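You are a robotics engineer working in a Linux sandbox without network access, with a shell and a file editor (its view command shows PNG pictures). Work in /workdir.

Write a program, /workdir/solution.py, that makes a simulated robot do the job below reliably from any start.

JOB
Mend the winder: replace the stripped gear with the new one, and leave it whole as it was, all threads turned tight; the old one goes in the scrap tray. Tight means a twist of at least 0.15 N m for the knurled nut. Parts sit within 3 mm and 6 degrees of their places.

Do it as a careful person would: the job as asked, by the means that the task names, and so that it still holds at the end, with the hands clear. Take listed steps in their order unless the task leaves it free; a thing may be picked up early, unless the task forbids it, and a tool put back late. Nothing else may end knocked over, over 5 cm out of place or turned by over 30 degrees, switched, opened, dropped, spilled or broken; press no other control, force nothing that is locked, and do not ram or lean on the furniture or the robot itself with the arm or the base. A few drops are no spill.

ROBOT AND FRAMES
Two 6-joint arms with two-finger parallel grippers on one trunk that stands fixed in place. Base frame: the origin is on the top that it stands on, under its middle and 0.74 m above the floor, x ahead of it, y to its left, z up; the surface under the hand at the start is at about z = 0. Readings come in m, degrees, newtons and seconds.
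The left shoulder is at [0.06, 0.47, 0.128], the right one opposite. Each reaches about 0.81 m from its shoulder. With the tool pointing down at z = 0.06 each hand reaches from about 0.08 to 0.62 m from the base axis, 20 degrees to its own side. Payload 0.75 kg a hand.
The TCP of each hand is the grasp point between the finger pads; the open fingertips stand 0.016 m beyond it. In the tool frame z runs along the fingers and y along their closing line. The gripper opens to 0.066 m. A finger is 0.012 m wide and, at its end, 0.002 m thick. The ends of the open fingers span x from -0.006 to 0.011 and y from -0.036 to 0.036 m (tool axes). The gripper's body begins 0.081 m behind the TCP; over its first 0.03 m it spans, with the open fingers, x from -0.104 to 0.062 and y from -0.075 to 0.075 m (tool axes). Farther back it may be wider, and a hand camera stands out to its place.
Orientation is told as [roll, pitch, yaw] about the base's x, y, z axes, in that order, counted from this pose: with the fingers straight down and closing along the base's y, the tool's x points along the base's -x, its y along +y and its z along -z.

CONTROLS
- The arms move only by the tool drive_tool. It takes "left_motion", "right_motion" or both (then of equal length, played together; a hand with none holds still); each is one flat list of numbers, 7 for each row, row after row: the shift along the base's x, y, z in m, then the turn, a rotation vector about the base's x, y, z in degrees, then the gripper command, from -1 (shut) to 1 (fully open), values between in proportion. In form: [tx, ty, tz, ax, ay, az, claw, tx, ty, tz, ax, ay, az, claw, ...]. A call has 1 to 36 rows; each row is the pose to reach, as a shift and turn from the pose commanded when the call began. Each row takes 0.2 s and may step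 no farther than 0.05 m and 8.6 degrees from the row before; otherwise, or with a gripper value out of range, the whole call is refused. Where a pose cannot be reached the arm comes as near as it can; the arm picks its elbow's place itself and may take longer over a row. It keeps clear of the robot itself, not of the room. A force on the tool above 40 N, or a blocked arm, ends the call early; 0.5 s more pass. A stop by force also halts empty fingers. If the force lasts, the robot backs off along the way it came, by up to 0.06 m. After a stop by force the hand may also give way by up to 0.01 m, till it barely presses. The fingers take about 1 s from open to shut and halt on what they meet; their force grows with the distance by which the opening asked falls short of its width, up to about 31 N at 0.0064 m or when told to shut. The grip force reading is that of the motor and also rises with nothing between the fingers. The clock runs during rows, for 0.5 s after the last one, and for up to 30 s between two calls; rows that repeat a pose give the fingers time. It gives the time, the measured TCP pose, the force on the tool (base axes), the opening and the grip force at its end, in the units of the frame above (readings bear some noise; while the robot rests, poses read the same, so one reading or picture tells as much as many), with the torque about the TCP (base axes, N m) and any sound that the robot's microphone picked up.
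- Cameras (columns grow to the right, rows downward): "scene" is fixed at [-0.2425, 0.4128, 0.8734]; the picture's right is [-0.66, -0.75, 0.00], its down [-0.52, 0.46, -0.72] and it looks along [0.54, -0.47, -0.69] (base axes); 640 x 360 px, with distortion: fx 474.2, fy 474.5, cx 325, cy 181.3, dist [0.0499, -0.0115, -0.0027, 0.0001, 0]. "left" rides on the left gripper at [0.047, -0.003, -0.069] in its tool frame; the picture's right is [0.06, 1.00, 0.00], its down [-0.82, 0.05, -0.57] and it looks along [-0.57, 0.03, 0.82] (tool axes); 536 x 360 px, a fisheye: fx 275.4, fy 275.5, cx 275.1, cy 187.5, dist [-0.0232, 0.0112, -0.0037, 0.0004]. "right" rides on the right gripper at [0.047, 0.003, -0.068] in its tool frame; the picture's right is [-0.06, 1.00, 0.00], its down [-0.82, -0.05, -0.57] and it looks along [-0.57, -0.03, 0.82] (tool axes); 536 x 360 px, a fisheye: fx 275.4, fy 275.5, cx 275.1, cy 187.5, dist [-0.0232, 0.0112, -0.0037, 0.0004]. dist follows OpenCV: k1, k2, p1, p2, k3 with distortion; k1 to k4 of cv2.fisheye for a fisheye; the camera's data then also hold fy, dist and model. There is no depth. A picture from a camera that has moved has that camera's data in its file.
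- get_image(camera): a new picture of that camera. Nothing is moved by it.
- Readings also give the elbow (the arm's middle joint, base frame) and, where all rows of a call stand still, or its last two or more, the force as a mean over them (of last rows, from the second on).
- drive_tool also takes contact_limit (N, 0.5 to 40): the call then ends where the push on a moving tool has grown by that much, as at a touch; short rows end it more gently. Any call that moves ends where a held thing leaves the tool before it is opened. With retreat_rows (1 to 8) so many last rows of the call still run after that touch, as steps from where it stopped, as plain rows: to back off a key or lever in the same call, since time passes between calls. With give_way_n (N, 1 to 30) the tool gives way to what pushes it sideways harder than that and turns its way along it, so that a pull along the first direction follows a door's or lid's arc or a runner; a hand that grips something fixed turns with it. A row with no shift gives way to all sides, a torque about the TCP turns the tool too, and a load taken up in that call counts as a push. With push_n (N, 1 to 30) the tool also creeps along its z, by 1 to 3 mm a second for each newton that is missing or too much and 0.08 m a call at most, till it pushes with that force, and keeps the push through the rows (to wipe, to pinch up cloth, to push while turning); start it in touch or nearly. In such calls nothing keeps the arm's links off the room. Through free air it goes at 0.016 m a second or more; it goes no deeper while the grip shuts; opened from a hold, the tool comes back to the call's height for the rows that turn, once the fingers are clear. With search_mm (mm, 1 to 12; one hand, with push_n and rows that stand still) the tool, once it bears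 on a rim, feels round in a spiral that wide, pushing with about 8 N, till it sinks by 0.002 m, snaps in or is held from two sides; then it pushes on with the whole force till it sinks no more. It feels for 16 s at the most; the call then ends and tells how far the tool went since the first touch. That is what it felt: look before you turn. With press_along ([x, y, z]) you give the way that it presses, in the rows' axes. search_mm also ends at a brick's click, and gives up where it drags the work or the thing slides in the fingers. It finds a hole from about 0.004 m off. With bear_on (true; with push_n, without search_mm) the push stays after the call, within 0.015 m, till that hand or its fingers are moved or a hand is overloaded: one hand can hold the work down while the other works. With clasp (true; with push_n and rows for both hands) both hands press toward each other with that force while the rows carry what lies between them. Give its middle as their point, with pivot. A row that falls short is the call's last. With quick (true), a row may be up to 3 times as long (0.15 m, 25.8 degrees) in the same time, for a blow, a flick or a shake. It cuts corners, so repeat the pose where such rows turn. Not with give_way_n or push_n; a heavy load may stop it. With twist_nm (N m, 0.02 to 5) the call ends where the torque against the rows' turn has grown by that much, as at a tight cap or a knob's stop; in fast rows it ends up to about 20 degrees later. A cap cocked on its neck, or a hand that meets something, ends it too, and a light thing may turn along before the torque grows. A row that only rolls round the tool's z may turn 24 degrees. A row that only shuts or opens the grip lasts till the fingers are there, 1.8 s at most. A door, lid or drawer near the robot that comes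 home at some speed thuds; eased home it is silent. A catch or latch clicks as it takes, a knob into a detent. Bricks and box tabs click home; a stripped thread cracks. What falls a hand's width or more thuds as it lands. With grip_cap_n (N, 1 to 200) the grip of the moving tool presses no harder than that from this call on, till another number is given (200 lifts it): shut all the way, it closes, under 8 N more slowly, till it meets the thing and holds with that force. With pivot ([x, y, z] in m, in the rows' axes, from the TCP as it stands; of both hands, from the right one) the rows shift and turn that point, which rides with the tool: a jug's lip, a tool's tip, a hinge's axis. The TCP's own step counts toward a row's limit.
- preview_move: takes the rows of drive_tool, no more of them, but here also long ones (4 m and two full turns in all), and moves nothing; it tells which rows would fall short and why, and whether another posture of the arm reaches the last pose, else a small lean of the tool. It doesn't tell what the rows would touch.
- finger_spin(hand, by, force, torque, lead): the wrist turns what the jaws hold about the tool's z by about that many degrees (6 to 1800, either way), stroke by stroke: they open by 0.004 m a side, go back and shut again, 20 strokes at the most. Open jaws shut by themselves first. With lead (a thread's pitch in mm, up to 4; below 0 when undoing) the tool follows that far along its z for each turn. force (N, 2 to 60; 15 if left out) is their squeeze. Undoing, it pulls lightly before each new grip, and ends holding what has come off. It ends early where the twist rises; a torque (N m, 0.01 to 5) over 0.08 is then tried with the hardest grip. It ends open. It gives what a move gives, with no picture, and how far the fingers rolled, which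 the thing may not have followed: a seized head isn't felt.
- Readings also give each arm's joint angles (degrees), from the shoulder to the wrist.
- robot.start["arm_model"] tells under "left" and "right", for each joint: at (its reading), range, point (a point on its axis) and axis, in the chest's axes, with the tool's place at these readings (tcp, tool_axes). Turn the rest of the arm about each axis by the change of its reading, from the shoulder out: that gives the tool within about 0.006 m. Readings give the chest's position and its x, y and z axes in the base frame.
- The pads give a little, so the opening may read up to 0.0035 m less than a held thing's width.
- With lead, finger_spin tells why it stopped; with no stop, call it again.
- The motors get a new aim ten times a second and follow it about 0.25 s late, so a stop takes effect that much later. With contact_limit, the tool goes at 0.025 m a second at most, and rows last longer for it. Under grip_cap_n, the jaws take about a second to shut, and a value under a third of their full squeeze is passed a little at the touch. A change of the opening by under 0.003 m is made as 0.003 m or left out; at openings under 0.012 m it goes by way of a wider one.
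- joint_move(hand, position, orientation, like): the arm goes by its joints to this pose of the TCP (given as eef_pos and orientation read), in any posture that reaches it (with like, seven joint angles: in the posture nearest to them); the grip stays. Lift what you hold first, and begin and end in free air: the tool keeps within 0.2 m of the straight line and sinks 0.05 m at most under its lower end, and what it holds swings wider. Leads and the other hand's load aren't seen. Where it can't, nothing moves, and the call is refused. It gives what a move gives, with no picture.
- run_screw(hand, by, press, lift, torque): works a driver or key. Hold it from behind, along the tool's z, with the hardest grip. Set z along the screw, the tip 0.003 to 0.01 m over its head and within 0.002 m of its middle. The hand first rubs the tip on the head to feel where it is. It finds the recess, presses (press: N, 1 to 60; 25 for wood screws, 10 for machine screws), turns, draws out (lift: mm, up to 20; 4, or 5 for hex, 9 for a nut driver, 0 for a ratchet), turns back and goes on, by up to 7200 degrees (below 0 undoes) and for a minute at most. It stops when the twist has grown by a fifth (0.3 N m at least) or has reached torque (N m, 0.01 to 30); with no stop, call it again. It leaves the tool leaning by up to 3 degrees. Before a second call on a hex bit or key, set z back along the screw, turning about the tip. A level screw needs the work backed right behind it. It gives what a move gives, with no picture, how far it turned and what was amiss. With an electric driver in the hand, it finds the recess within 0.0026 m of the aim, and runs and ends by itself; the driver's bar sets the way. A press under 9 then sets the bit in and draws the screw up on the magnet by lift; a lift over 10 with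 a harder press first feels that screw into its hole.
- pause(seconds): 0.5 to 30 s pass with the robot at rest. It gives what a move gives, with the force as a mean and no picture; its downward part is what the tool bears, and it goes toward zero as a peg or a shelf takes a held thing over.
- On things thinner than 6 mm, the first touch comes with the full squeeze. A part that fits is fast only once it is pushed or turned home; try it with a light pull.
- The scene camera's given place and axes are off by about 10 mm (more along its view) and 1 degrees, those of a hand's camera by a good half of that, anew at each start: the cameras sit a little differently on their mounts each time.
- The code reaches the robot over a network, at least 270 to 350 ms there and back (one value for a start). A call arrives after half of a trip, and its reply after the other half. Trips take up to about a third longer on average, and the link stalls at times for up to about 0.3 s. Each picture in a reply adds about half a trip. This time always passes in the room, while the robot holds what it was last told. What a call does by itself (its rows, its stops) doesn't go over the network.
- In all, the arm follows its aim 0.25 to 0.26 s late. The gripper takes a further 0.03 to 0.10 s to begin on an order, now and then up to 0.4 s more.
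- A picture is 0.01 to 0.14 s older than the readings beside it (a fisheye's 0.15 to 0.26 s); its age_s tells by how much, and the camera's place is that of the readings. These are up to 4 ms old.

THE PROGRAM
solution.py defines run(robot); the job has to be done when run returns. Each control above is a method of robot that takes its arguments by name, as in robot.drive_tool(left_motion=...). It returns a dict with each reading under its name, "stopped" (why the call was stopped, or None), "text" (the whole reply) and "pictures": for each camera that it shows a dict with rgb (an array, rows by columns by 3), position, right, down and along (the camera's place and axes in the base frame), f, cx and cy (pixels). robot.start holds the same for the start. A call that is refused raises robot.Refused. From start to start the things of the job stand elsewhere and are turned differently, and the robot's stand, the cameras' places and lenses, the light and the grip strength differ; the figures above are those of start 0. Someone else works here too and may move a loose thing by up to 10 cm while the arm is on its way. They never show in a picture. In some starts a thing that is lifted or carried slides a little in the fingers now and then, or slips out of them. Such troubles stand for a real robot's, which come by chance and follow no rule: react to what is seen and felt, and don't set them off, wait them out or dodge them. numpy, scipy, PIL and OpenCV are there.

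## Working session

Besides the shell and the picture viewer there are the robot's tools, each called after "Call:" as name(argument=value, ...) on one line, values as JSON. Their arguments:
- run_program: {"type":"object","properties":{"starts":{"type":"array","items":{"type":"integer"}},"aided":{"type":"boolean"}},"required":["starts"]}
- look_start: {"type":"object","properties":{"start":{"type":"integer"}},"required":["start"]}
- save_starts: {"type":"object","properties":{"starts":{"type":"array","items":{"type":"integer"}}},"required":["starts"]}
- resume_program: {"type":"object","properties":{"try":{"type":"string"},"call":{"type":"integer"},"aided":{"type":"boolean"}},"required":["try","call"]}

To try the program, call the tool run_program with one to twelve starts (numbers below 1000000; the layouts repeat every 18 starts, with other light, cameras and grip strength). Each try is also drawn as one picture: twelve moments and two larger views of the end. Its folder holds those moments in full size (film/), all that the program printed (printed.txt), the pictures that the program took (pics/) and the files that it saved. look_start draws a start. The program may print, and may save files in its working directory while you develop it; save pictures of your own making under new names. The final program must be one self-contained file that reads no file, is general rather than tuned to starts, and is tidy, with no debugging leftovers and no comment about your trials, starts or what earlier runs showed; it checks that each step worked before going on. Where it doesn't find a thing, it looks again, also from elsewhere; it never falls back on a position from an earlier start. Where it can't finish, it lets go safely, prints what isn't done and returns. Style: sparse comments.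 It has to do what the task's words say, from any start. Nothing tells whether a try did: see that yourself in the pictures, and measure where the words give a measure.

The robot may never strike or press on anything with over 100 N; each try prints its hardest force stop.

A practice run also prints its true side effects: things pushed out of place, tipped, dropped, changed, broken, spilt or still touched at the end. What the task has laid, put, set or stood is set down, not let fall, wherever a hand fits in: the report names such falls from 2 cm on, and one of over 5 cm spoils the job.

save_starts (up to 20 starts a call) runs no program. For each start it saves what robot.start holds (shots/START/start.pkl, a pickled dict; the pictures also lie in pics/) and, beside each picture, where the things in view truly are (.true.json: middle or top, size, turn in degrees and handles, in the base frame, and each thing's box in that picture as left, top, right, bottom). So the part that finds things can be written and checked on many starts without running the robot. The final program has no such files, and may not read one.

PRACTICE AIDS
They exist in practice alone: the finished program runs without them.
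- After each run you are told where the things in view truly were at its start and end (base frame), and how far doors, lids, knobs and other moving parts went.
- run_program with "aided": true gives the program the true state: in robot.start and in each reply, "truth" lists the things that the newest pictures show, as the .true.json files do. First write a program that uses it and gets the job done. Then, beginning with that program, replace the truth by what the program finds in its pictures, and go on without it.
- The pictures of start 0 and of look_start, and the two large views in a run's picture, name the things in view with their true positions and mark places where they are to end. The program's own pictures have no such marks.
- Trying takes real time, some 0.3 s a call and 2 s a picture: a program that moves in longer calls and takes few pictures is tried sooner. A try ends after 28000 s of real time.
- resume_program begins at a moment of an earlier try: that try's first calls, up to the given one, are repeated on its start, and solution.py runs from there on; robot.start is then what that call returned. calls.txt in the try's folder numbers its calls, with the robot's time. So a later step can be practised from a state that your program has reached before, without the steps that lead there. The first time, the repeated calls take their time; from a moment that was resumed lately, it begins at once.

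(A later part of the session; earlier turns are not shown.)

```bash
cd /workdir && cat src/g_job.py
```

```text
# ---------------------------------------------------------------- the work

LOOKOUTS = [(0.18, 0.12, 0), (0.36, 0.28, 0), (0.20, 0.36, 0), (0.30, 0.12, -60), (0.26, 0.20, -130), (0.40, 0.42, 0)]
STROKES = 7
TWIST = 0.24


class Job(Planner):
    def use(self, arm):
        for other in self.busy - {arm}:
            self.withdraw(other)
        self.busy.add(arm)

    def withdraw(self, arm):
        self.travel(arm, arm.rest, OPEN)
        self.busy.discard(arm)

    def travel(self, arm, goal, opening=None):
        """Over to a pose, no higher than it takes to clear what lies on the way."""
        part, points = self.held(arm), hand_cloud(max(arm.gap, opening or 0))
        if part:
            points, opening = np.vstack([points, apply(part.T, part.cloud)]), None
        pace = 0.025 if part else 0.035
        way = arm.between(arm.hand, goal, pace)
        levels = self.levels(way, points, self.table.heights(self.clouds(arm), MARGIN if part else MARGIN + 5 * MM))
        climb, descend = levels[[0, -1]] > np.array([way[0][2, 3], goal[2, 3]]) + 2 * MM
        way = [arm.within_reach(raised(T, z - T[2, 3])) for T, z in zip(way, levels)]
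        if descend:
            way.append(arm.within_reach(goal))
        if climb and (opening or 0) > arm.gap + 3 * MM:
            arm.move(way[0])
            climb = False
        arm.move(*way[0 if climb else 1:], pace=1.2 * pace, opening=opening)

    def lower(self, arm, goal, enough, push=8.0, steps=5, step=3 * MM):
        """Down to the goal and on, till the hand is at the height that is enough (True), bears on something or snaps it home."""
        arm.snapped = False
        for k in range(steps):
            target = raised(goal, -step * k)
            arm.glide(target, pace=5 * MM, free=False)
            if arm.hand[2, 3] < enough:
                return True
            if arm.snapped or arm.borne > push and arm.hand[2, 3] > target[2, 3] + 1.5 * MM:
                break
        return False

    def over(self, part, H):
        """The hand's pose, drawn back square to its jaws till the fingertips are well above the part."""
        back = unit(UP - H[:3, 1] * H[2, 1])
        height = self.cloud(part)[:, 2].max() + 18 * MM - apply(H, hand_cloud(0)[:4])[:, 2].min()
        return shifted(H, back * height / back[2])

    # ------------------------------------------------------------ finding

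    def lookout(self, arm, x, y, yaw):
        side = np.sign(arm.shoulder[1])
        return hand_pose((x, side * y, 0.3), side * yaw * DEG)

    def survey(self, arm, things, views):
        """Look over one side of the table: the camera's place, the winder, that side's things and its bare room."""
        self.use(arm)
        things = [self.winder, *things]
        for n, spot in enumerate(LOOKOUTS):
            if n >= views and not things:
                return
            self.travel(arm, self.lookout(arm, *spot), OPEN)
            with suppress(Setback):
                view = self.picture(arm)
                if self.winder not in things:
                    self.look(arm, view)
                for part in list(things):
                    if (part is self.winder or self.winder not in things) and self.search(arm, view, part, 0.3):
                        things.remove(part)
                if self.winder not in things:
                    self.table.note(view, arm.hand @ arm.mount, self.scene())
        if self.winder in things:
            raise Trouble(f"the {arm.side} hand's camera did not find the winder")

    def seek_from(self, arm, H, part, span):
        self.use(arm)
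        self.travel(arm, raised(H, self.levels([H], hand_cloud(OPEN), self.table.heights(self.clouds(arm), MARGIN))[0] - H[2, 3]), OPEN)
        view = self.picture(arm)
        self.look(arm, view)
        return self.search(arm, view, part, span)

    def view_of(self, arms, part, height, yaw):
        """An arm and its hand's pose for a look down on the place where a part is or was."""
        p = self.cloud(part).mean(0) * LEVEL
        p = unit(p) * max(norm(p), 0.15) + UP * height
        poses = {arm: hand_pose(p, arm.bearing(p) + yaw * DEG) @ flat(0.015) for arm in arms}
        arm = max(arms, key=lambda a: min(a.spare_reach(poses[a]), 0.02) + 0.03 * (a in self.busy))
        return arm, arm.within_reach(poses[arm], 0.02)

    def find(self, part):
        """Seek a lost part from over its last place first, then from all the lookouts; a fallen one again from close by."""
        arms = [arm for arm in self.arms if self.held(arm)] or sorted(self.arms, key=lambda arm: arm not in self.busy)
        views = [(*self.view_of(arms, part, 0.22, yaw), 0.2) for yaw in (0, 110, -110) if part.T is not None]
        for arm, H, span in views + [(arm, self.lookout(arm, *spot), 0.45) for arm in arms for spot in LOOKOUTS]:
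            if self.seek_from(arm, H, part, span):
                height = self.cloud(part)[:, 2].max() + 0.05 + 0.4 * np.ptp(part.cloud[:, 0])
                if not part.fallen or any(self.seek_from(*self.view_of(arms, part, height, yaw), part, 0.03) for yaw in (50, -70)):
                    return
                self.lose(part)
        raise Trouble(f"the {part.name} is nowhere to be seen")

    # ------------------------------------------------------------ picking up

    def descend(self, arm, part, G):
        """Down round a part; gives by how much the fingertips stayed short, on something beside a fallen one."""
        above = arm.within_reach(nudged(G, 0.75 * gap_between(self.over(part, G), G)))
        self.failed_grips.append(G)
        try:
            arm.move(above, G, pace=0.01, **({"contact_limit": 20} if part.fallen else {}))
        except Setback:
            if not (part.fallen and is_near(arm.hand, G, 10 * MM, 6 * DEG)):
                raise
            return arm.hand[2, 3] - G[2, 3] + 2 * MM
        return 0

    def approach(self, part, goal=None):
        """Bring an open hand round a part, wherever it is now."""
        for _ in range(5):
            arm, grip, hand, direct = self.choose_grip(part, goal)
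            self.use(arm)

            def target():
                return arm.leaning(self.where(part) @ hand)

            planned = target()
            self.travel(arm, self.over(part, planned), grip.opening)
            self.check(arm, part)
            if is_near(target(), planned, 15 * MM, 15 * DEG):
                planned = target()
                short = self.descend(arm, part, planned)
                self.check(arm, part)
                if is_near(target(), planned, 7 * MM, 10 * DEG):
                    arm.align(raised(target(), short), PAD, close=1.5 * MM, free=not part.fallen)
                    return arm, grip, direct
                arm.move(arm.within_reach(self.over(part, arm.hand)), pace=0.02)
        raise Setback(f"the hand did not get round the {part.name}")

    def take(self, part, goal):
        """Pick a part up; gives the arm and whether it holds the part fit for its goal."""
        arm, grip, direct = self.approach(part, goal)
        mounted = part.parent is self.winder
        if mounted and part in self.nuts:
            self.undo(arm, part)
        else:
            arm.jaws(0)
        if abs(arm.gap - grip.width) > 2 * MM + 0.05 * grip.width:
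            raise Setback(f"the fingers missed the {part.name}")
        self.failed_grips.clear()
        if mounted and part is self.old:
            self.new.home = flat(*part.home[:3, 3], yaw_of(part.T))
        self.jolt()
        T = inv(arm.hand) @ self.where(part)
        part.place(arm, shifted(T, [0, -(T @ grip.T)[1, 3], 0]), HELD)
        part.seated, part.fallen = False, grip is part.handle
        self.see(arm, part)
        arm.rise(max(part.mouths[0] + 8 * MM - self.where(part)[2, 3] if mounted else 0, 15 * MM), pace=0.008)
        self.check(arm, part, mounted)
        return arm, direct

    def shift(self, part, goal, put):
        arm, direct = self.take(part, goal)
        (put if direct else self.park)(arm, part)

    # ------------------------------------------------------------ setting down

    def let_go(self, arm, part):
        arm.jaws(arm.gap + 18 * MM)
        arm.move(arm.within_reach(self.over(part, arm.hand)), pace=0.02)

    def set_down(self, arm, part, spot):
        self.travel(arm, raised(spot @ inv(part.T), MARGIN))
        self.see(arm, part)
        G = spot @ inv(part.T)
        self.lower(arm, raised(G, -1 * MM), G[2, 3] - 15 * MM, 7, 7)
        arm.relax()
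        part.place(None, shifted(spot, (self.where(part) - spot)[:3, 3] * LEVEL), LAID)
        self.let_go(arm, part)
        if part.fallen:
            self.lose(part)
        else:
            self.see(arm, part)

    def park(self, arm, part):
        kept = None
        if self.cover.parent is self.winder and not self.new.seated:
            kept = self.choose_spot(self.right, self.cover, self.cover.grip.hand())[1]
        spot = self.choose_spot(arm, part, inv(part.T), [] if kept is None else [apply(kept, self.cover.cloud)])[1]
        if spot is None:
            raise Trouble(f"there is no room to lay the {part.name}")
        self.set_down(arm, part, spot)

    def tray_floor(self):
        return flat(*apply(self.scrap.T, UP * 4 * MM))

    def discard(self, arm, part):
        def spot():
            yaw = self.choose_seat(arm, part, self.tray_floor(), inv(part.T))[1]
            if yaw is None:
                raise Setback("the scrap tray is out of this hand's reach")
            return self.tray_floor() @ flat(yaw=yaw)

        self.travel(arm, raised(spot() @ inv(part.T), 55 * MM))
        self.check(arm, self.scrap)
        self.set_down(arm, part, spot())

    # ------------------------------------------------------------ fitting

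    def thread_on(self, arm, part):
        """Thread a held part onto its shafts. Gives the hand's pose for each height of the part over the table."""
        for hover in (80 if part.cog else 14, 14, 14, 14):
            yaw = self.choose_seat(arm, part, self.winder.T @ part.home, inv(part.T))[1]
            if yaw is None:
                raise Setback("the winder is out of this hand's reach")

            def goal(height):
                return arm.leaning(self.winder.T @ part.home @ flat(0, 0, height - part.home[2, 3], yaw) @ inv(part.T), 4 * MM)

            self.travel(arm, goal(part.mouths[0] + hover * MM))
            self.check(arm, part, mounted=True)
            if is_near(goal(part.mouths[0] + 14 * MM), arm.hand, 20 * MM, 15 * DEG):
                break
        for mouth in part.mouths:
            for attempt, tooth_shift in enumerate((0, 0, 4, 4, 4, 4)):
                yaw += tooth_shift * DEG * bool(part.cog and mouth == part.mouths[-1])
                free = mouth in (part.mouths[:-1] if part.cog else part.mouths[:1])
                arm.glide(goal(mouth + 3.5 * MM), part.T[:3, 3], free=free and not attempt)
                for _ in range(3):
                    self.check(arm, part, mounted=True)
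                    if arm.align(goal(mouth + 3.5 * MM), part.T[:3, 3], 1 * MM, free) < 2.5 * MM:
                        break
                if self.lower(arm, goal(mouth - 5 * MM), goal(mouth - 3 * MM)[2, 3]):
                    break
                self.jolt()
            else:
                self.winder.lost = self.blinded(arm)
                raise Setback(f"the {part.name} does not go on")
        return goal

    def put_on(self, arm, part):
        goal, pressed = self.thread_on(arm, part), part in (self.cone, self.crank)
        seat = part.home[2, 3] + 6 * MM * (part in self.nuts)
        self.lower(arm, goal(seat - 1 * MM), goal(seat - 6 * MM)[2, 3], *((26, 12, 4 * MM) if pressed else (6, 6)))
        self.jolt()
        arm.relax()
        if not arm.snapped:
            self.check(arm, part, mounted=True)
            if self.where(part)[2, 3] > seat + 4 * MM:
                raise Setback(f"the {part.name} does not go home")
        part.place(self.winder, flat(*part.home[:2, 3], seat, yaw_of(inv(self.winder.T) @ self.where(part))), MOUNTED)
        if part in self.nuts:
            return self.tighten(arm, part)
        self.let_go(arm, part)
        if pressed and not arm.snapped:
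            self.press_home(arm, part)
        self.check(arm, part)
        off = gap_between(part.T, part.home)
        if off[2] > 3 * MM or tilt_of(part.T) > 4 * DEG or part.period and abs(off[5]) > 5 * DEG:
            raise Setback(f"the {part.name} does not sit right")
        self.seat(part, yaw_of(part.T))

    def press_home(self, arm, part):
        """Press on a part's hub with the fingertips, for when the grip slid before the part snapped in."""
        self.check(arm, part)
        top = apply(self.where(part), UP * part.cloud[np.hypot(*part.cloud[:, :2].T) < 15 * MM, 2].max())
        G, back = arm.leaning(hand_pose(top + UP * 16 * MM, hand_yaw(arm.hand))), arm.hand
        arm.jaws(0.55 * part.grip.width)
        arm.glide(raised(G, 5 * MM))
        self.lower(arm, G, G[2, 3] - 7 * MM, 30, 14)
        arm.relax()
        arm.move(back, pace=0.02, opening=part.grip.opening)

    # ------------------------------------------------------------ nuts

    def gauge(self, arm, nut):
        """How high a nut on its stud stands over the cover."""
        nut.place(self.winder, raised(nut.home, nut.T[2, 3] - nut.home[2, 3]), slack(0.3, 1.5, 0, 0))
        self.jolt(1 * MM, 0.5 * DEG)
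        self.check(arm, nut)
        return nut.T[2, 3] - nut.home[2, 3]

    def set_round(self, arm, nut):
        """Set the open hand round a nut on its stud, clear of the cover; gives the nut's height."""
        height = self.gauge(arm, nut)
        T = self.winder.T @ raised(nut.home, 2 * MM + 0.7 * np.clip(height, 0, 6 * MM))
        G = arm.leaning(T @ nut.grip.hand(hand_yaw(arm.hand) - yaw_of(T)))
        for close in (2.5, 3, 3.5, 4, 4):
            arm.align(G, PAD, close=1.5 * MM)
            if is_near(arm.hand, G, close * MM, 4 * DEG):
                return height
        raise Setback(f"the hand does not settle round the {nut.name}")

    def undo(self, arm, nut):
        """Unscrew a nut stroke by stroke; the fingers end shut on it."""
        for _ in range(2 * STROKES + 2):
            free = self.set_round(arm, nut) > 4 * MM and nut.strokes_out >= STROKES
            back = [] if free else [(-SWING, nut.grip.opening, 0), *[(SWING, nut.grip.opening, 0)] * 2]
            arm.roll((arm.aim[5], 0, 0), (-SWING, 0, 0), (-SWING, 0, 0), *back)
            nut.strokes_out += 1
            if free:
                return
        raise Trouble(f"the {nut.name} does not come off")

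    def tighten(self, arm, nut):
        """Run a nut down by strokes of the wrist, and turn it tight by feel."""
        nut.strokes_out, dip = min(nut.strokes_out, STROKES), 2 * MM
        while True:
            arm.roll((arm.aim[5], nut.grip.opening, 0), *[(-SWING, nut.grip.opening, 0)] * 2)
            self.set_round(arm, nut)
            if nut.strokes_out <= 1:
                break
            turned = arm.roll((arm.aim[5], 0, 0), (arm.aim[5], 0, dip), (SWING, 0, dip), (SWING, 0, 0), twist_nm=0.15)
            nut.strokes_out = nut.strokes_out - 1 if turned else 1
        for _ in range(5):
            tight = arm.spin(TWIST)
            if tight:
                break
            self.set_round(arm, nut)
        arm.rise(0.03, free=True)
        height, nut.strokes_out = self.gauge(arm, nut), 0
        if not tight or height > 3 * MM:
            raise Setback(f"the {nut.name} does not run down tight")
        self.seat(nut, 0)

    # ------------------------------------------------------------ steps: each makes one attempt, or gives True when it is done

    def look_round(self):
        self.withdraw(self.left)
        self.survey(self.right, [self.scrap], 3)
        self.survey(self.left, [self.spares, self.new], 1)
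        for part in (self.scrap, self.new):
            if part.lost:
                self.find(part)
        return True

    def take_off(self, part):
        over_winder = (np.abs(apply(inv(self.winder.T), self.cloud(part))[:, :2]) < self.winder.cloud[:, :2].max(0)).all(1)
        return not over_winder.any() or self.shift(part, None, self.park)

    def scrap_old(self):
        in_tray = (np.abs(apply(inv(self.scrap.T), self.cloud(self.old).mean(0))[:2]) < [0.055, 0.045]).all()
        if in_tray and (not self.old.fallen or tilt_of(self.old.T) > TOPPLED):
            self.old.fallen = False
            return True
        return self.shift(self.old, self.tray_floor(), self.discard)

    def refit(self, part):
        if part.seated:
            return True
        if part in self.nuts and part.parent is self.winder and part.strokes_out:
            return self.tighten(self.approach(part)[0], part)
        return self.shift(part, self.winder.T @ part.home, self.put_on)

    def clear_hands(self):
        for arm in list(self.busy):
            self.withdraw(arm)
        return True

    def steps(self):
        off = [self.cone, self.crank, self.cone_nut, self.crank_nut, self.cover]
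        return [("look over the table", self.look_round),
                *[(f"take off the {part.name}", partial(self.take_off, part)) for part in off],
                ("lay the old gear in the scrap tray", self.scrap_old),
                *[(f"fit the {part.name}", partial(self.refit, part)) for part in [self.new, *off[::-1]]],
                ("clear the hands", self.clear_hands)]

    def free_hands(self):
        """After a setback: back off, and lay aside what is still held."""
        self.jolt(5 * MM, 2 * DEG)
        for arm in list(self.busy):
            part = self.held(arm)
            arm.relax()
            if part and arm.gap < 5 * MM:
                self.lose(part)
            if not self.held(arm):
                arm.jaws(arm.gap + 18 * MM * (arm.opening == 0))
            arm.rise(25 * MM, pace=0.01)
            if self.held(arm):
                if self.winder.lost and not self.blinded(arm):
                    self.find(self.winder)
                self.see(arm, part)
                self.park(arm, part)
        for part in self.parts:
            part.lost |= part.fallen

    def carry_out(self, step):
        upset = False
        for _ in range(12):
            try:
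                if upset:
                    self.free_hands()
                upset = False
                for part in self.parts:
                    if part.lost and part.T is not None:
                        self.find(part)
                if step():
                    return
            except Setback as why:
                print(f"Setback: {why}.")
                upset = True
        raise Trouble("the step kept going wrong")

    def give_up(self):
        with suppress(Trouble):
            self.free_hands()
        for arm in list(self.busy):
            with suppress(Trouble):
                part = self.held(arm)
                if part:
                    self.lower(arm, arm.hand, 0, steps=40, step=5 * MM)
                    arm.relax()
                    self.lose(part)
                    self.let_go(arm, part)
                self.withdraw(arm)
```

```bash
cd /workdir && cat src/a_geom.py src/c_model.py
```

```text
"""Mend the yarn winder: strip it down, swap the middle gear, and build it up again."""
from contextlib import suppress
from functools import partial

import cv2
import numpy as np
from scipy import ndimage
from scipy.spatial.transform import Rotation

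MM = 0.001
DEG = np.pi / 180
UP = np.array([0.0, 0.0, 1.0])
LEVEL = np.array([1.0, 1.0, 0.0])
ORIGIN = np.zeros(3)
TOOL_DOWN = np.diag([-1.0, 1.0, -1.0])


class Trouble(Exception):
    """A step could not be finished."""


class Setback(Trouble):
    """A step went wrong in a way that a fresh attempt may mend."""


# ---------------------------------------------------------------- poses

def pose(p=(0, 0, 0), R=None):
    T = np.eye(4)
    T[:3, 3] = p
    if R is not None:
        T[:3, :3] = R
    return T


def turn(v):
    return cv2.Rodrigues(np.array(v, float))[0]


def rotvec(R):
    return Rotation.from_matrix(R[:3, :3]).as_rotvec()


def flat(x=0.0, y=0.0, z=0.0, yaw=0.0):
    return pose((x, y, z), turn(UP * yaw))


def hand_pose(p, yaw):
    return pose(p, turn(UP * yaw) @ TOOL_DOWN)


def inv(T):
    return pose(-T[:3, :3].T @ T[:3, 3], T[:3, :3].T)


def apply(T, P):
    return np.asarray(P, float) @ T[:3, :3].T + T[:3, 3]


def shifted(T, d):
    return pose(T[:3, 3] + d, T[:3, :3])


def nudged(T, x):
    """Shift by x[:3] and turn by x[3:] about the pose's own origin, in the outer axes."""
    return pose(T[:3, 3] + x[:3], turn(x[3:6]) @ T[:3, :3])


def gap_between(A, B):
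    return np.r_[A[:3, 3] - B[:3, 3], rotvec(A[:3, :3] @ B[:3, :3].T)]


def is_near(A, B, distance, angle):
    d = gap_between(A, B)
    return norm(d[:3]) < distance and norm(d[3:]) < angle


def wrap(a, period=2 * np.pi):
    return (a + period / 2) % period - period / 2


def yaw_of(T):
    return np.arctan2(T[1, 0] - T[0, 1], T[0, 0] + T[1, 1])


def hand_yaw(T):
    return yaw_of(T[:3, :3] @ TOOL_DOWN)


def tilt_of(T):
    return np.arccos(np.clip(T[2, 2], -1, 1))


def lean_of(H):
    """The turn that takes a hand from straight down to this pose."""
    return rotvec(H @ inv(hand_pose(ORIGIN, hand_yaw(H))))


def pitched(angle):
    return pose(R=turn([0, angle, 0]))


def raised(T, height):
    return shifted(T, UP * height)


def lattice(lo, hi, step):
    """A grid of points on the level z = 0."""
    x, y = np.meshgrid(*(np.arange(a, b + step / 2, step) for a, b in zip(lo, hi)), indexing="ij")
    return np.dstack([x, y, 0 * x])


def unit(v):
    return v / np.maximum(np.linalg.norm(v, axis=-1, keepdims=True), 1e-12)


def norm(v):
    return float(np.linalg.norm(v))


# ---------------------------------------------------------------- solids

class Box:
    def __init__(self, colour, lo, hi, edges=True):
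        self.colour, self.edges = colour, edges
        self.lo, self.hi = np.array(lo) * MM, np.array(hi) * MM

    def hit(self, eye, rays):
        step = 1 / np.where(np.abs(rays) < 1e-12, 1e-12, rays)
        a, b = (self.lo - eye) * step, (self.hi - eye) * step
        enter = np.minimum(a, b)
        t = enter.max(1)
        return np.where((t < np.maximum(a, b).min(1)) & (t > 0), t, np.inf), enter.argmax(1) == 2

    def bounds(self):
        return (self.lo + self.hi) / 2, norm(self.hi - self.lo) / 2

    def point(self, c):
        return self.lo + c * (self.hi - self.lo)

    def cloud(self):
        counts = 2 + ((self.hi - self.lo) / (12 * MM)).astype(int)
        return self.point(np.indices(counts).reshape(3, -1).T / (counts - 1))

    def outline(self, eye, spacing):
        spots, ways = [], []
        for k in range(3):
            n = max(1, int((self.hi[k] - self.lo[k]) / spacing))
            for a, b in ((0, 0), (0, 1), (1, 0), (1, 1)):
                c = np.zeros((n, 3))
                c[:, k], c[:, k - 1], c[:, k - 2] = (np.arange(n) + 0.5) / n, a, b
                spots.append(c)
                ways.append(np.tile(np.eye(3)[k], (n, 1)))
        return np.vstack(spots), np.vstack(ways)


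class Round:
    """An upright cylinder or cut cone."""

    def __init__(self, colour, x, y, z0, z1, r0, r1=None, edges=True):
        self.colour, self.edges = colour, edges
        self.at = np.array([x, y]) * MM
        self.z0, self.z1, self.r0, self.r1 = z0 * MM, z1 * MM, r0 * MM, (r0 if r1 is None else r1) * MM
        self.slope = (self.r1 - self.r0) / (self.z1 - self.z0)

    def hit(self, eye, rays):
        o, dz = eye[:2] - self.at, np.where(np.abs(rays[:, 2]) < 1e-12, 1e-12, rays[:, 2])
        r = self.r0 + self.slope * (eye[2] - self.z0)
        a = rays[:, 0] ** 2 + rays[:, 1] ** 2 - (self.slope * dz) ** 2
        a = np.where(np.abs(a) < 1e-12, 1e-12, a)
        b = rays[:, :2] @ o - r * self.slope * dz
        disc = b * b - a * (o @ o - r * r)
        t = (-b - np.sqrt(np.maximum(disc, 0))) / a
        z = eye[2] + t * dz
        side = np.where((disc > 0) & (t > 0) & (z > self.z0) & (z < self.z1), t, np.inf)
        level, radius = (self.z1, self.r1) if eye[2] > self.z0 else (self.z0, self.r0)
        t = (level - eye[2]) / dz
        cap = np.where((t > 0) & (((o + t[:, None] * rays[:, :2]) ** 2).sum(1) < radius ** 2), t, np.inf)
        return np.minimum(side, cap), cap < side

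    def bounds(self):
        return np.r_[self.at, (self.z0 + self.z1) / 2], np.hypot(max(self.r0, self.r1), (self.z1 - self.z0) / 2)

    def point(self, c):
        r = self.r0 + (self.r1 - self.r0) * c[:, 2:]
        return np.hstack([self.at + r * c[:, :2], self.z0 + (self.z1 - self.z0) * c[:, 2:]])

    def cloud(self):
        a, z = np.mgrid[0:2 * np.pi:17j, 0:1:(2 + int((self.z1 - self.z0) / (12 * MM))) * 1j].reshape(2, -1)
        return self.point(np.c_[np.cos(a), np.sin(a), z])

    def outline(self, eye, spacing):
        spots, ways = [], []
        for level, radius in ((0, self.r0), (1, self.r1)):
            n = max(10, int(9 * radius / spacing))
            a = np.arange(n) * 2 * np.pi / n
            spots.append(np.c_[np.cos(a), np.sin(a), np.full(n, level)])
            ways.append(np.c_[-np.sin(a), np.cos(a), np.zeros(n)])
        o = eye[:2] - self.at
        k = (self.r0 + self.slope * (eye[2] - self.z0)) / max(norm(o), 1e-9)
        n = int(1.4 * (self.z1 - self.z0) / spacing)
        if abs(k) < 1 and n:
            for a in np.arctan2(o[1], o[0]) + np.array([-1, 1]) * np.arccos(k):
                spots.append(np.c_[np.full(n, np.cos(a)), np.full(n, np.sin(a)), (np.arange(n) + 0.5) / n])
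                ways.append(np.tile(unit(np.array([self.slope * np.cos(a), self.slope * np.sin(a), 1])), (n, 1)))
        return np.vstack(spots), np.vstack(ways)


class Cog(Round):
    """A toothed disc with a gap on its x axis; its teeth count as edges once their turn is known."""

    def __init__(self, colour, height, teeth):
        super().__init__(colour, 0, 0, 0, height, teeth - 2.3, edges=False)
        self.teeth, self.tip = teeth, (teeth + 2) * MM

    def rim(self, xy):
        from_gap = np.abs(wrap(np.arctan2(xy[:, 1], xy[:, 0]) * self.teeth))
        return np.interp(from_gap, [45 * DEG, 148 * DEG], [self.r0, self.tip])

    def hit(self, eye, rays):
        t, cap = super().hit(eye, rays)
        dz = np.where(np.abs(rays[:, 2]) < 1e-12, 1e-12, rays[:, 2])
        for k, level in enumerate(np.linspace(0, self.z1, 9)[::-1 if eye[2] > 0 else 1]):
            s = (level - eye[2]) / dz
            xy = eye[:2] + s[:, None] * rays[:, :2]
            inside = (s > 0) & (s < t) & (np.hypot(*xy.T) < self.rim(xy))
            t, cap = np.where(inside, s, t), np.where(inside, k == 0, cap)
        return t, cap

    def bounds(self):
        return UP * self.z1 / 2, np.hypot(self.tip, self.z1 / 2)

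    def point(self, c):
        return np.c_[self.rim(c)[:, None] * c[:, :2], self.z1 * c[:, 2]]

    def outline(self, eye, spacing):
        a = (2 * np.pi * np.arange(self.teeth)[:, None] + np.array([-125, -90, 90, 125, 180]) * DEG).ravel() / self.teeth
        spots, next_spots = (np.c_[np.cos(b), np.sin(b), np.full(len(a), eye[2] > 0)] for b in (a, a + 1e-4))
        return spots, unit(self.point(next_spots) - self.point(spots))


class Bore(Round):
    """A hole's mouth: it is shaded like a wall."""

    def __init__(self, colour, x, y, z, radius):
        super().__init__(colour, x, y, z, z + 0.05, radius)

    def hit(self, eye, rays):
        return super().hit(eye, rays)[0], np.zeros(len(rays), bool)


# ---------------------------------------------------------------- the parts, in mm; the winder's x runs from crank to cone

def slack(xy, z, tilt, yaw):
    return np.array([xy * MM, xy * MM, z * MM, tilt * DEG, tilt * DEG, yaw * DEG])


FIXED, LAID, MOUNTED, HELD, TUMBLED = (slack(*s) for s in (
    (0, 0, 0, 0), (4, 0.5, 0.7, 4), (0.5, 3, 1.5, 3), (1.5, 1.5, 2, 2), (10, 12, 10, 10)))
PAD = np.array([0, 0, 8 * MM])


class Grip:
    """A place for the finger pads on a part: x, height and yaw, what the shut fingers read there, and their spare room."""

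    def __init__(self, x, z, yaw, width, room=18):
        self.T, self.width, self.opening = flat(x * MM, 0, z * MM, yaw * DEG), width * MM, (width + room) * MM

    def hand(self, yaw=0.0, lean=0.0):
        return self.T @ flat(yaw=yaw) @ pitched(-lean) @ pose(R=TOOL_DOWN) @ pose(-PAD)


class Part:
    """
    home: its place on the winder. period: the turn after which it looks the same, 0 if it is round.
    grip: where it is held when upright; handle: where it is held to be stood up again.
    mouths: its heights on the way home at which a shaft, pin, stud or tooth has to enter.
    tilts: the ways it can lie, each a turn about x and y and a height; the first is upright.
    """

    def __init__(self, name, solids, home=(0, 0, 0), period=0, grip=None, handle=None, mouths=(), tilts=((0, 0, 0),)):
        self.name, self.solids, self.period, self.grip, self.handle = name, solids, period * DEG, grip, handle
        self.home, self.mouths = pose(np.array(home) * MM), np.array(mouths) * MM
        self.cloud = np.vstack([solid.cloud() for solid in solids])
        self.cog = next((solid for solid in solids if isinstance(solid, Cog)), None)
        self.rests = [raised(self.grounded(pose(R=turn([x * DEG, 0, 0])) @ pitched(y * DEG)), z * MM) for x, y, z in tilts]
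        self.seated = self.fallen = False
        self.strokes_out = 0
        self.place(None, None, FIXED)

    def grounded(self, T):
        return raised(T, -apply(T, self.cloud)[:, 2].min())

    def place(self, parent, T, loose):
        """parent carries the part (None is the table); loose is how far T may be off, in the parent's axes."""
        self.parent, self.T, self.slack, self.lost = parent, T, loose, T is None


def tray(colour, x0, x1, y, foot, floor, top, wall):
    walls = [((x0, -y), (x1, wall - y)), ((x0, y - wall), (x1, y)), ((x0, -y), (x0 + wall, y)), ((x1 - wall, -y), (x1, y))]
    return [Box(colour, (x0, -y, foot), (x1, y, floor), edges=False)] + [Box(colour, (*a, foot), (*b, top)) for a, b in walls]


def make_parts():
    body = [Box(SLATE, (-134.4, -59.6, 3.5), (134.4, 59.6, 17.2)), *tray(CREAM, -120, 90, 51.5, 17.2, 18, 44, 3),
            Round(GREY, -55, 0, 18, 26, 36, edges=False), Round(GREY, -55, 0, 20, 43.5, 11.8), Round(GREY, -55, 0, 20, 78.5, 6.7),
            Round(GREY, 41, 0, 18, 26, 16, edges=False), Round(GREY, 41, 0, 20, 43, 9.5), Round(GREY, 41, 0, 20, 70, 5.8),
            Round(STEEL, 3, 0, 10, 41, 3), Round(STEEL, 115, 30, 17, 98, 1.5, edges=False),
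            Box(STEEL, (113, 20, 98), (117, 40, 117), edges=False)]
    for x, y in ((77, -33), (-106, 33)):
        body += [Round(CREAM, x, y, 10, 43.9, 7), Round(STEEL, x, y, 40, 61, 3)]
    cover = [Box(CREAM, (-105, -51.5, 0), (105, 51.5, 4.9)), Box(CREAM, (4.5, -29.6, 3), (15.3, 29.6, 21))]
    crank = [Round(RED, 0, 0, 0, 22, 11.8), Box(RED, (-49, -6.9, 14), (0, 6.9, 20)), Round(WOOD, -49.2, 0, 20.5, 51, 8.7)]
    cone = [Round(GREEN, 0, 0, 0, 15, 12, edges=False), Round(GREEN, 0, 0, 15, 18, 29.9), Round(GREEN, 0, 0, 18, 94, 19.8, 14.5)]
    leaning = [(x, 0, z) for z, tilts in ((0, (0, -14, 14, -28, 28, -42, 42)), (44, (0, -25, 25))) for x in tilts]
    any_way = [(x, y, 0) for y, step in ((0, 45), (-45, 60), (45, 60), (-90, 360), (90, 360)) for x in range(0, 360, step)]

    def nut(name, x, y):
        return Part(name, [Round(GOLD, 0, 0, 0, 13.8, 13.1)], (x, y, 49), 0, Grip(0, 12, 0, 24.4, 17), Grip(0, 7, 0, 24.4),
                    [61], [(0, y, 0) for y in (0, 45, 90)])

    def gear(name, colour):
        solids = [Cog(colour, 8, 22), Round(colour, 0, 0, 8, 25, 9), Bore(colour, 0, 0, 25, 4.2)]
        return Part(name, solids, (3, 0, 18), 0, Grip(0, 19, 0, 16.6), Grip(0, 4, 0, 46.5), [70, 41, 26],
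                    [(0, y, 0) for y in (0, 131, 180)])

    return [
        Part("winder", body, period=360, tilts=[(0, 0, 3.5)]),
        Part("cone", cone, (41, 0, 56), 0, Grip(0, 61, 0, 33.6, 24), Grip(0, 61, 0, 33.6, 24), [70],
             [(0, y, 0) for y in (0, 40, 70, 101, 130, 180)]),
        Part("crank", crank, (-55, 0, 64), 360, Grip(0, 11, 180, 22.7), Grip(-49.2, 38, 0, 16.4), [78.5],
             [(0, -19, 0), (180, 26, 0), *any_way]),
        nut("cone nut", 77, -33),
        nut("crank nut", -106, 33),
        Part("cover", cover, (-15, 0, 44), 360, Grip(9.9, 16, 90, 11.2), None, [78.5, 70, 61], leaning + [(0, -11, 0), (0, 11, 0)]),
        gear("old gear", ORANGE),
        gear("new gear", WHITE),
        Part("scrap tray", tray(RED, -65, 65, 55, 0, 4, 35, 4), period=180),
        Part("spares tray", tray(BLUE, -60, 60, 60, 0, 4, 14, 4), period=90)]
```

```bash
cd /workdir && cat src/d_arm.py src/f_plan.py src/h_run.py
```

```text
# ---------------------------------------------------------------- arms

JOINTS = [0, 1, 3, 4, 5, 6]
LOWEST, HIGHEST = np.array([[-170, -100, 15, -100, 20, -168], [170, 68, 175, 100, 120, 168]]) * DEG
OPEN = 0.066


def read_pose(reply, side):
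    R = Rotation.from_euler("xyz", reply[side + "_orientation"], degrees=True).as_matrix()
    return pose(reply[side + "_eef_pos"], R @ TOOL_DOWN)


def hand_cloud(opening):
    """Points on the fingers (their tips first), the camera and the gripper's body, in the tool frame."""
    y = min(opening, OPEN) / MM / 2
    levels = (((-6, 8), 1, 16), ((-7, 12), 6, -3), ((-10, 17), 12, -22), ((-12, 22), 26, -34), ((-13, 25), 40, -45))
    points = [(x, side * (y + out), z) for xs, out, z in levels for x in xs for side in (-1, 1)]
    points += [(x, y, -55) for x in (30, 65) for y in (-18, 18)]
    points += [(x, y, -81) for x in range(-100, 61, 32) for y in (-60, -20, 20, 60)]
    points += [(x, y, z) for x in (-60, 60) for y in (-50, 50) for z in (-130, -200)]
    return np.array(points) * MM


class Arm:
    """One arm. Its joints read q and truly stand at q + bias; they are told aim, and sag and stick short of it."""

    def __init__(self, robot, side):
        self.robot, self.side = robot, side
        start = robot.start
        model, chest = start["arm_model"][side], np.array(start["chest position"])
        self.signs = np.r_[np.ones(5), np.sign(np.dot(model["axis"][6], model["tool_axes"][2]))]
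        self.zero = np.array(model["at"])[JOINTS] * DEG * self.signs
        self.points = np.array(model["point"])[JOINTS] + chest
        self.axes = unit(np.array(model["axis"])[JOINTS]) * self.signs[:, None]
        u, _, vt = np.linalg.svd(np.array(model["tool_axes"]).T)
        self.tool = pose(model["tcp"] + chest, u @ vt)
        self.shoulder = self.points[1]
        self.length = norm(self.points[2] - self.points[1]) + norm(self.points[4] - self.points[2])
        self.wrist = norm(self.tool[:3, 3] - self.points[4])
        self.bias, self.snapped = np.zeros(6), False
        self.take(start)
        self.reckon()
        self.mount = inv(read_pose(start, side)) @ View(start["pictures"][side]).told
        self.seen_at, self.opening, self.white = self.q, self.gap, None
        self.rest = hand_pose((0.3, 0.95 * self.shoulder[1], 0.28), 0)

    # ------------------------------------------------------------ geometry

    def chain(self, q):
        T, points, axes = np.eye(4), [], []
        for p, a, angle in zip(self.points, self.axes, q - self.zero):
            points.append(apply(T, p))
            axes.append(T[:3, :3] @ a)
            R = turn(a * angle)
            T = T @ pose(p - R @ p, R)
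        return T @ self.tool, np.array(points), np.array(axes)

    def forward(self, q):
        return self.chain(q)[0]

    def jacobian(self, q):
        T, points, axes = self.chain(q)
        return T, np.vstack([np.cross(axes, T[:3, 3] - points).T, axes.T])

    def solve(self, goal, q):
        for _ in range(25):
            T, J = self.jacobian(q)
            step = np.linalg.solve(J.T @ J + 2e-5 * np.eye(6), J.T @ gap_between(goal, T))
            q = q + step * min(1, 0.3 / max(norm(step), 1e-9))
            if norm(step) < 1e-4:
                break
        return q

    @property
    def hand(self):
        return self.forward(self.q + self.bias)

    def wrist_at(self, T):
        return T[:3, 3] - self.wrist * T[:3, 2]

    def spare_reach(self, T):
        return self.length - norm(self.wrist_at(T) - self.shoulder)

    def bearing(self, p):
        return np.arctan2(p[..., 1] - self.shoulder[1], p[..., 0] - self.shoulder[0])

    def roll_at(self, T):
        return wrap(self.bearing(T[:3, 3]) - hand_yaw(T))

    def can_reach(self, T):
        if self.spare_reach(T) < 3 * MM:
            return False
        q = self.solve(T, np.array([self.bearing(self.wrist_at(T)), 0.3, 1.5, 0, 1.3, self.roll_at(T)]))
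        return is_near(self.forward(q), T, MM, DEG) and (q > LOWEST).all() and (q < HIGHEST).all()

    def within_reach(self, T, margin=4 * MM):
        out = self.wrist_at(T) - self.shoulder
        most = np.sqrt((self.length - margin) ** 2 - out[2] ** 2)
        return shifted(T, out * LEVEL * min(0, most / norm(out[:2]) - 1))

    def leaning(self, T, margin=7 * MM):
        """The pose, with the fingers tipped outward by up to 4 degrees if it takes that to reach it."""
        hinge = flat(*apply(T, PAD), self.bearing(T[:3, 3]))
        lean = np.clip((margin - self.spare_reach(T)) / (0.9 * self.wrist), 0, 4 * DEG)
        return hinge @ pitched(-lean) @ inv(hinge) @ T

    def between(self, start, goal, pace):
        """Even steps from pose to pose, turning the way that keeps the wrist's roll in its range."""
        sweep = wrap(self.bearing(goal[:3, 3]) - self.bearing(start[:3, 3])) - self.roll_at(goal) + self.roll_at(start)
        shift, yaw, lean = goal[:3, 3] - start[:3, 3], hand_yaw(start), lean_of(start)
        tip = lean_of(goal) - lean
        n = int(np.ceil(max(norm(shift) / pace, norm(tip + UP * sweep) / (7.2 * DEG), 1e-6)))
        return [nudged(hand_pose(start[:3, 3] + t * shift, yaw + t * sweep), np.r_[ORIGIN, lean + t * tip])
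                for t in np.linspace(0, 1, n + 1)]

    def by_wrist(self, goal, point, level=0.0):
        """The goal, tipped a little about a point of the hand so that the stiff big joints need not turn back."""
        pivot, wrist = apply(goal, point), self.wrist_at(self.hand)
        stem = self.wrist_at(goal) - pivot
        if norm((wrist - pivot - stem) * LEVEL) > 3.5 * MM or norm(lean_of(goal)) > 10 * DEG:
            return goal
        new = (wrist - pivot) * LEVEL
        new[2] = np.sqrt(stem @ stem - new @ new)
        R = turn(np.cross(unit(stem), unit(new)))
        rise = wrist[2] - pivot[2] - new[2]
        return pose(pivot + R @ (goal[:3, 3] - pivot) + UP * rise * (abs(rise) < level), R @ goal[:3, :3])

    # ------------------------------------------------------------ soft joints

    def give(self, q):
        """How far each joint sags under the arm's weight, and how far it trails its command while it moves."""
        T, points, axes = self.chain(q)
        levers, hand = np.cross(axes, UP), T[:3, 3] - points[4]
        upper, fore = (points[2] - points[1]) @ levers[1], (points[4] - points[2]) @ levers[1]
        load = fore + 0.74 * upper + 0.13 * hand @ levers[1]
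        sag = [0, 0.45 - 3.47 * load, -0.18 - 1.46 * (fore + 0.64 * hand @ levers[1]), *(-2.4 * levers[3:5] @ hand), 0]
        return np.array(sag) * DEG, np.array([0.2, 2.05 * load - 0.12, 0.44, 0.08, 0.05, 0.35]) * DEG

    def take(self, reply):
        """Note a reply's readings; the pose is read more finely than the joints, so it refines them."""
        side, self.stopped = self.side, reply.get("stopped")
        q = np.array(reply[side + "_joint angles"])[JOINTS] * DEG * self.signs
        T, J = self.jacobian(q)
        w = 1 / np.array([0.1 * MM] * 3 + [0.06 * DEG] * 3) ** 2
        error = gap_between(read_pose(reply, side), T)
        self.q = q + np.linalg.solve((J.T * w) @ J + np.eye(6) / (0.08 * DEG) ** 2, (J.T * w) @ error)
        self.gap = reply[side + "_finger_gap"]
        self.borne = reply.get(side + "_mean force", reply[side + "_wrist_force"])[2]
        self.snapped |= "snap" in str(reply.get("heard"))

    def reckon(self):
        """Guess where the command lies after a call that set it by itself."""
        self.aim, self.unsure = self.q + self.give(self.q)[0], np.diag(slack(4, 6, 0.8, 0.8) ** 2)
        self.command = self.forward(self.aim)

    def learn(self, start, path):
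        """After a move through free air, what the hand missed its goal by tells where the command really lies."""
        moved = np.abs(np.diff([start, *path[:-1], self.q], axis=0)).sum(0)
        T, J = self.jacobian(self.q)
        self.unsure = self.unsure + (J * (0.003 * moved) ** 2) @ J.T
        error = gap_between(T, self.forward(path[-1]))
        if (np.abs(error) > 2 * np.sqrt(np.diag(self.unsure)) + slack(8, 10, 3, 4)).any():
            self.unsure = self.unsure + np.diag(slack(3, 4, 0.6, 0.6) ** 2)
            raise Setback(f"the {self.side} hand was held up on its way")
        sticking = np.where(moved > np.array([0.3, 0.3, 0.3, -1, -1, 0.3]) * DEG, 0.22 * DEG, 2 * DEG)
        gain = self.unsure @ np.linalg.inv(self.unsure + (J * sticking ** 2) @ J.T + np.diag(slack(0.5, 0.5, 0.1, 0.1) ** 2))
        self.command, self.unsure = nudged(self.command, gain @ error), self.unsure - gain @ self.unsure
        self.aim = self.solve(self.command, self.aim)

    # ------------------------------------------------------------ moves

    def drive(self, rows, **options):
        """rows: shifts and turns from the present command, each with an opening. False if a twist ended it."""
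        motion = [round(float(v), 5) for d, gap in rows for v in (*d[:3], *d[3:] / DEG, 2 * min(gap, OPEN) / OPEN - 1)]
        try:
            self.take(self.robot.drive_tool(**{self.side + "_motion": motion}, **options))
        except self.robot.Refused as why:
            self.stopped, options = str(why), {}
        self.opening, self.command = rows[-1][1], nudged(self.command, rows[-1][0])
        if self.stopped:
            self.reckon()
            if "twist_nm" not in options:
                raise Setback(self.stopped)
        return not self.stopped

    def send(self, aims, opening=None, **options):
        """Drive through joint commands, a row for each or more where one would be too long."""
        opening, poses = self.opening if opening is None else opening, [self.command]
        for aim in aims:
            last = poses[-1]
            d = gap_between(self.forward(aim), last)
            n = int(np.ceil(max(norm(d[:3]) / 0.048, norm(d[3:]) / (8.4 * DEG), 1e-6)))
            poses += [nudged(last, d * k / n) for k in range(1, n + 1)]
        self.aim = aims[-1]
        while len(poses) > 1:
            steps = [gap_between(T, self.command) for T in poses[1:37]]
            n = next((k for k, d in enumerate(steps) if norm(d[3:]) > 170 * DEG), len(steps))
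            self.drive([(d, opening) for d in steps[:n]], **options)
            poses = poses[n:]

    def move(self, *goals, pace=0.03, free=True, **options):
        """Along straight lines through the goals, each joint told ahead by its sag and friction; free: it touches nothing."""
        path, T, start = [self.q], self.hand, self.q
        for goal in goals:
            d = gap_between(goal, T)
            n = int(np.ceil(max(norm(d[:3]) / pace, norm(d[3:]) / (7.5 * DEG), 1e-6)))
            for k in range(1, n + 1):
                path.append(self.solve(self.within_reach(nudged(T, d * k / n), MM), path[-1] + self.bias) - self.bias)
            T = goal
        q, way, aims = start, np.zeros(6), []
        for step in path[1:]:
            sag, friction = self.give(step)
            going = np.abs(step - q) > 0.04 * DEG
            way, q = np.where(going, np.sign(step - q), way), np.where(going, step, q)
            aims.append(q + sag + way * friction)
        self.send(aims + aims[-1:] * 2 + ([q + sag] if free else []), **options)
        if free:
            self.learn(start, path[1:])

    def rise(self, height, pace=0.02, free=False):
        self.move(self.within_reach(self.leaning(raised(self.hand, height), 3 * MM), 2 * MM), pace=pace, free=free)

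    def glide(self, goal, point=ORIGIN, pace=0.008, **options):
        self.move(self.by_wrist(goal, point), pace=pace, **options)

    def align(self, goal, point, close=1.2 * MM, free=True):
        """Edge a point of the hand up to a nearby goal unless it is as close as it can be set; gives how far off it was."""
        miss, twist = apply(goal, point) - apply(self.hand, point), gap_between(goal, self.hand)[3:]
        if norm(miss) > 15 * MM or norm(twist) > 12 * DEG:
            raise Setback("the work has shifted")
        if norm(miss[:2]) > close or abs(miss[2]) > 2 * MM or norm(twist) > 1.8 * DEG:
            self.move(self.by_wrist(goal, point, 1.5 * MM), pace=0.008, free=free)
        return norm(miss * [1, 1, 0.5])

    def jaws(self, opening):
        self.send([self.aim], opening)

    def relax(self):
        self.send([self.q + self.give(self.q)[0]] * 2)

    def roll(self, *steps, **options):
        """Steps about and along the wrist's own axis: each a reading for its roll, an opening and a depth."""
        axis, rows, last = self.command[:3, 2], [], self.aim[5]
        for angle, opening, depth in steps:
            n = max(1, int(np.ceil(abs(angle - last) / (23 * DEG))))
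            rows += [(np.r_[axis * depth, axis * (a - self.aim[5])], opening) for a in np.linspace(last, angle, n + 1)[1:]]
            last = angle
        done = self.drive(rows, **options)
        if done:
            self.aim = self.solve(self.command, np.r_[self.aim[:5], last])
        return done

    def spin(self, torque):
        """Screw down what lies between the fingers; True if the twist reached the torque."""
        try:
            self.take(self.robot.finger_spin(hand=self.side, by=720, force=20, torque=torque, lead=1))
        except self.robot.Refused as why:
            raise Setback(str(why)) from None
        self.reckon()
        self.opening = self.gap
        return "rose to the torque" in str(self.stopped)


# ---------------------------------------------------------------- choosing grips and places

TURNS = np.arange(-180, 180, 15) * DEG
SWING = 160 * DEG
MARGIN = 15 * MM
TOPPLED = 33 * DEG


def off_trunk(points):
    return np.hypot(*points[:, :2].T).min()


class Planner(World):
    def __init__(self, robot):
        super().__init__(robot)
        self.busy, self.failed_grips = set(self.arms), []

    def levels(self, way, points, heights):
        """The heights at which a way clears what lies under it, with no dip between."""
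        levels = np.array([T[2, 3] for T in way])
        needed = levels + [self.table.depths(apply(T, points), heights).max() + MARGIN for T in way]
        needed = np.maximum(ndimage.maximum_filter1d(needed, 3), levels)
        return np.minimum(np.maximum.accumulate(needed), np.maximum.accumulate(needed[::-1])[::-1])

    def best_stance(self, arm, part, options, opening, rise):
        """Of options (a cost, a hand's pose, a result) the least crowded and stretched one that the arm can take and rise from."""
        heights, points = self.table.heights(self.clouds(part), 10 * MM, 0), hand_cloud(opening)

        def cost(H):
            depths = self.table.depths(apply(H, points), heights)
            return (0.5 * max(0, depths[:4].max()) + 3 * max(0, depths[4:].max() + 8 * MM)
                    + max(0, 25 * MM - arm.spare_reach(raised(H, rise))) + 0.1 * max(0, abs(arm.roll_at(H)) - SWING)
                    + max(0, 40 * MM - off_trunk(apply(H, points)))
                    + 0.02 * sum(is_near(H, G, 20 * MM, 12 * DEG) for G in self.failed_grips))

        for total, H, result in sorted(((c + cost(H), H, result) for c, H, result in options), key=lambda option: option[0]):
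            if arm.can_reach(arm.leaning(raised(H, rise))):
                return total, result
        return np.inf, None

    def choose_seat(self, arm, part, goal, hand):
        """The cost and the turn with which a part, held so, is best brought to a goal."""
        yaws = [0] if part.period else np.arange(part.cog.teeth) * 2 * np.pi / part.cog.teeth if part.cog else TURNS
        hands = [goal @ flat(yaw=yaw) @ hand for yaw in yaws]
        options = [(0.005 * abs(arm.roll_at(H)), H, yaw) for H, yaw in zip(hands, yaws)]
        return self.best_stance(arm, part, options, part.grip.opening, part.mouths[0] + 4 * MM - goal[2, 3])

    def upright_grips(self, arm, part, lean):
        T = self.where(part)
        liked = arm.bearing(T[:3, 3])
        if part.parent is self.winder:
            liked = liked - SWING if part in self.nuts else yaw_of(self.winder.T) + np.pi
        yaws = [0] if part is self.crank else [0, np.pi] if part.period else liked - yaw_of(T) + TURNS
        hands = [part.grip.hand(yaw, lean) for yaw in yaws]
        return [(0.01 * abs(wrap(hand_yaw(T @ hand) - liked)) + 0.05 * lean, T @ hand, hand) for hand in hands]

    def righting_grips(self, part):
        """Grips with the jaws level and the hand leaning so that it can stand the part up with the least lean after."""
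        T, options = self.where(part), []
        for yaw in np.arctan2(T[2, 1], T[2, 0]) + TURNS:
            for lean in np.arange(-180, 180, 5) * DEG if abs((T @ part.handle.hand(yaw))[2, 1]) < 0.12 else ():
                hand = part.handle.hand(yaw, lean)
                if norm(lean_of(T @ hand)) < min(43 * DEG, tilt_of(T) / 2):
                    options.append((0.1 * abs(lean) + 0.1 * abs((T @ hand)[2, 1]), T @ hand, hand))
        return options

    def choose_grip(self, part, goal):
        """The arm, the grip and the hand's pose on a part, and whether the part can go to its goal so."""
        T, choices = self.where(part), []
        upright = tilt_of(T) < TOPPLED or part.handle is None
        grip, rise = part.grip if upright else part.handle, max(part.mouths[0] + 4 * MM - T[2, 3], 0) if part.parent else 20 * MM
        for arm in self.arms:
            for lean in np.array([0, 8, 16, 23, 30] if upright and part.cog else [0]) * DEG:
                options = self.upright_grips(arm, part, lean) if upright else self.righting_grips(part)
                cost, hand = self.best_stance(arm, part, options, grip.opening, rise)
                if hand is not None:
                    onward = self.choose_seat(arm, part, goal, hand)[0] if upright and goal is not None else np.inf
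                    cost += onward if onward < 0.15 else 0.15 + 0.1 * self.choose_spot(arm, part, hand)[0]
                    cost += 0.005 * (arm not in self.busy) + 0.003 * (arm is self.left)
                    choices.append((cost, arm, grip, hand, onward < 0.15))
        if not choices:
            raise Trouble(f"the {part.name} is out of reach")
        return min(choices, key=lambda choice: choice[0])[1:]

    def lyings(self, part, hand):
        """The ways to lay a held part, each with a cost: upright, or as nearly so as the hand's lean allows."""
        lean = lean_of(part.rests[0] @ hand)
        for short in {max(0, norm(lean) - most * DEG) for most in (67, 55, 42, 33)}:
            lying = part.grounded(pose(R=turn(-unit(lean) * short)) @ part.rests[0])
            for yaw in TURNS[::1 if part.period else 2]:
                yield 0.6 * short, flat(yaw=yaw) @ lying

    def choose_spot(self, arm, part, hand, also_taken=()):
        """The cost of, and a bare place for, laying a part near the winder: by a low way, in easy reach, with room for the hand."""
        clouds = self.clouds(part, arm, *[p for p in (self.cone, self.crank) if p.parent is self.winder])
        heights, crowded = self.table.heights(clouds, MARGIN), self.table.heights(clouds + list(also_taken), 10 * MM)
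        room = ndimage.distance_transform_edt(crowded == 0) * self.table.cell
        start, home = self.where(part), self.winder.T @ part.home
        spots = self.table.grid[::3, ::3].reshape(-1, 3)
        spots = spots[room[self.table.cells(spots)] > 0]
        outline = np.vstack([part.cloud, apply(hand, hand_cloud(part.grip.opening + 10 * MM)[:4])])
        choices = []
        for extra, lying in self.lyings(part, hand):
            H, prints = lying @ hand, np.unique(np.round(apply(lying, outline) * LEVEL, 2), axis=0)
            clear = room[self.table.cells(spots[:, None] + prints)].min(1)
            out = np.linalg.norm((spots + arm.wrist_at(H) - arm.shoulder)[:, :2], axis=1)
            roll = wrap(arm.bearing(spots + H[:3, 3]) - hand_yaw(H))
            cost = (extra + np.linalg.norm(spots - home[:3, 3], axis=1) + 6 * np.maximum(25 * MM - clear, 0)
                    + 3 * np.maximum(np.abs(out - 0.36) - 0.13, 0) + 0.02 * abs(wrap(hand_yaw(H) - hand_yaw(start @ hand)))
                    + 0.3 * np.maximum(np.abs(roll) - 130 * DEG, 0))
            choices += [(cost[k], shifted(lying, spots[k])) for k in np.flatnonzero(clear > 0)]
        best, points = (1.5, None), np.vstack([hand_cloud(part.grip.opening), apply(inv(hand), part.cloud)])
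        for cost, T in sorted(choices, key=lambda choice: choice[0]):
            G = T @ hand
            if cost > best[0]:
                break
            crowding = self.table.depths(apply(G, hand_cloud(part.grip.opening + 10 * MM)[4:]), heights).max()
            if crowding < -8 * MM and arm.spare_reach(G) > 25 * MM:
                way = arm.between(start @ hand, G, 0.03)
                climb = self.levels(way, points, heights).max() - way[0][2, 3] - max(0, part.mouths[0] - start[2, 3])
                gaps = [off_trunk(apply(H, points)) for H in way]
                cost += 3 * max(0, climb - 20 * MM) + 10 * max(0, min(gaps[0], 60 * MM) - min(gaps))
                if cost < best[0] and arm.can_reach(G):
                    best = cost, T
        return best


def run(robot):
    job = Job(robot)
    steps = job.steps()
    for k, (_, step) in enumerate(steps):
        try:
            job.carry_out(step)
        except Trouble as why:
            job.give_up()
            print(f"Stopped: {why}. Not done: " + "; ".join(name for name, _ in steps[k:]) + ".")
            return
    print("The winder is mended.")
```

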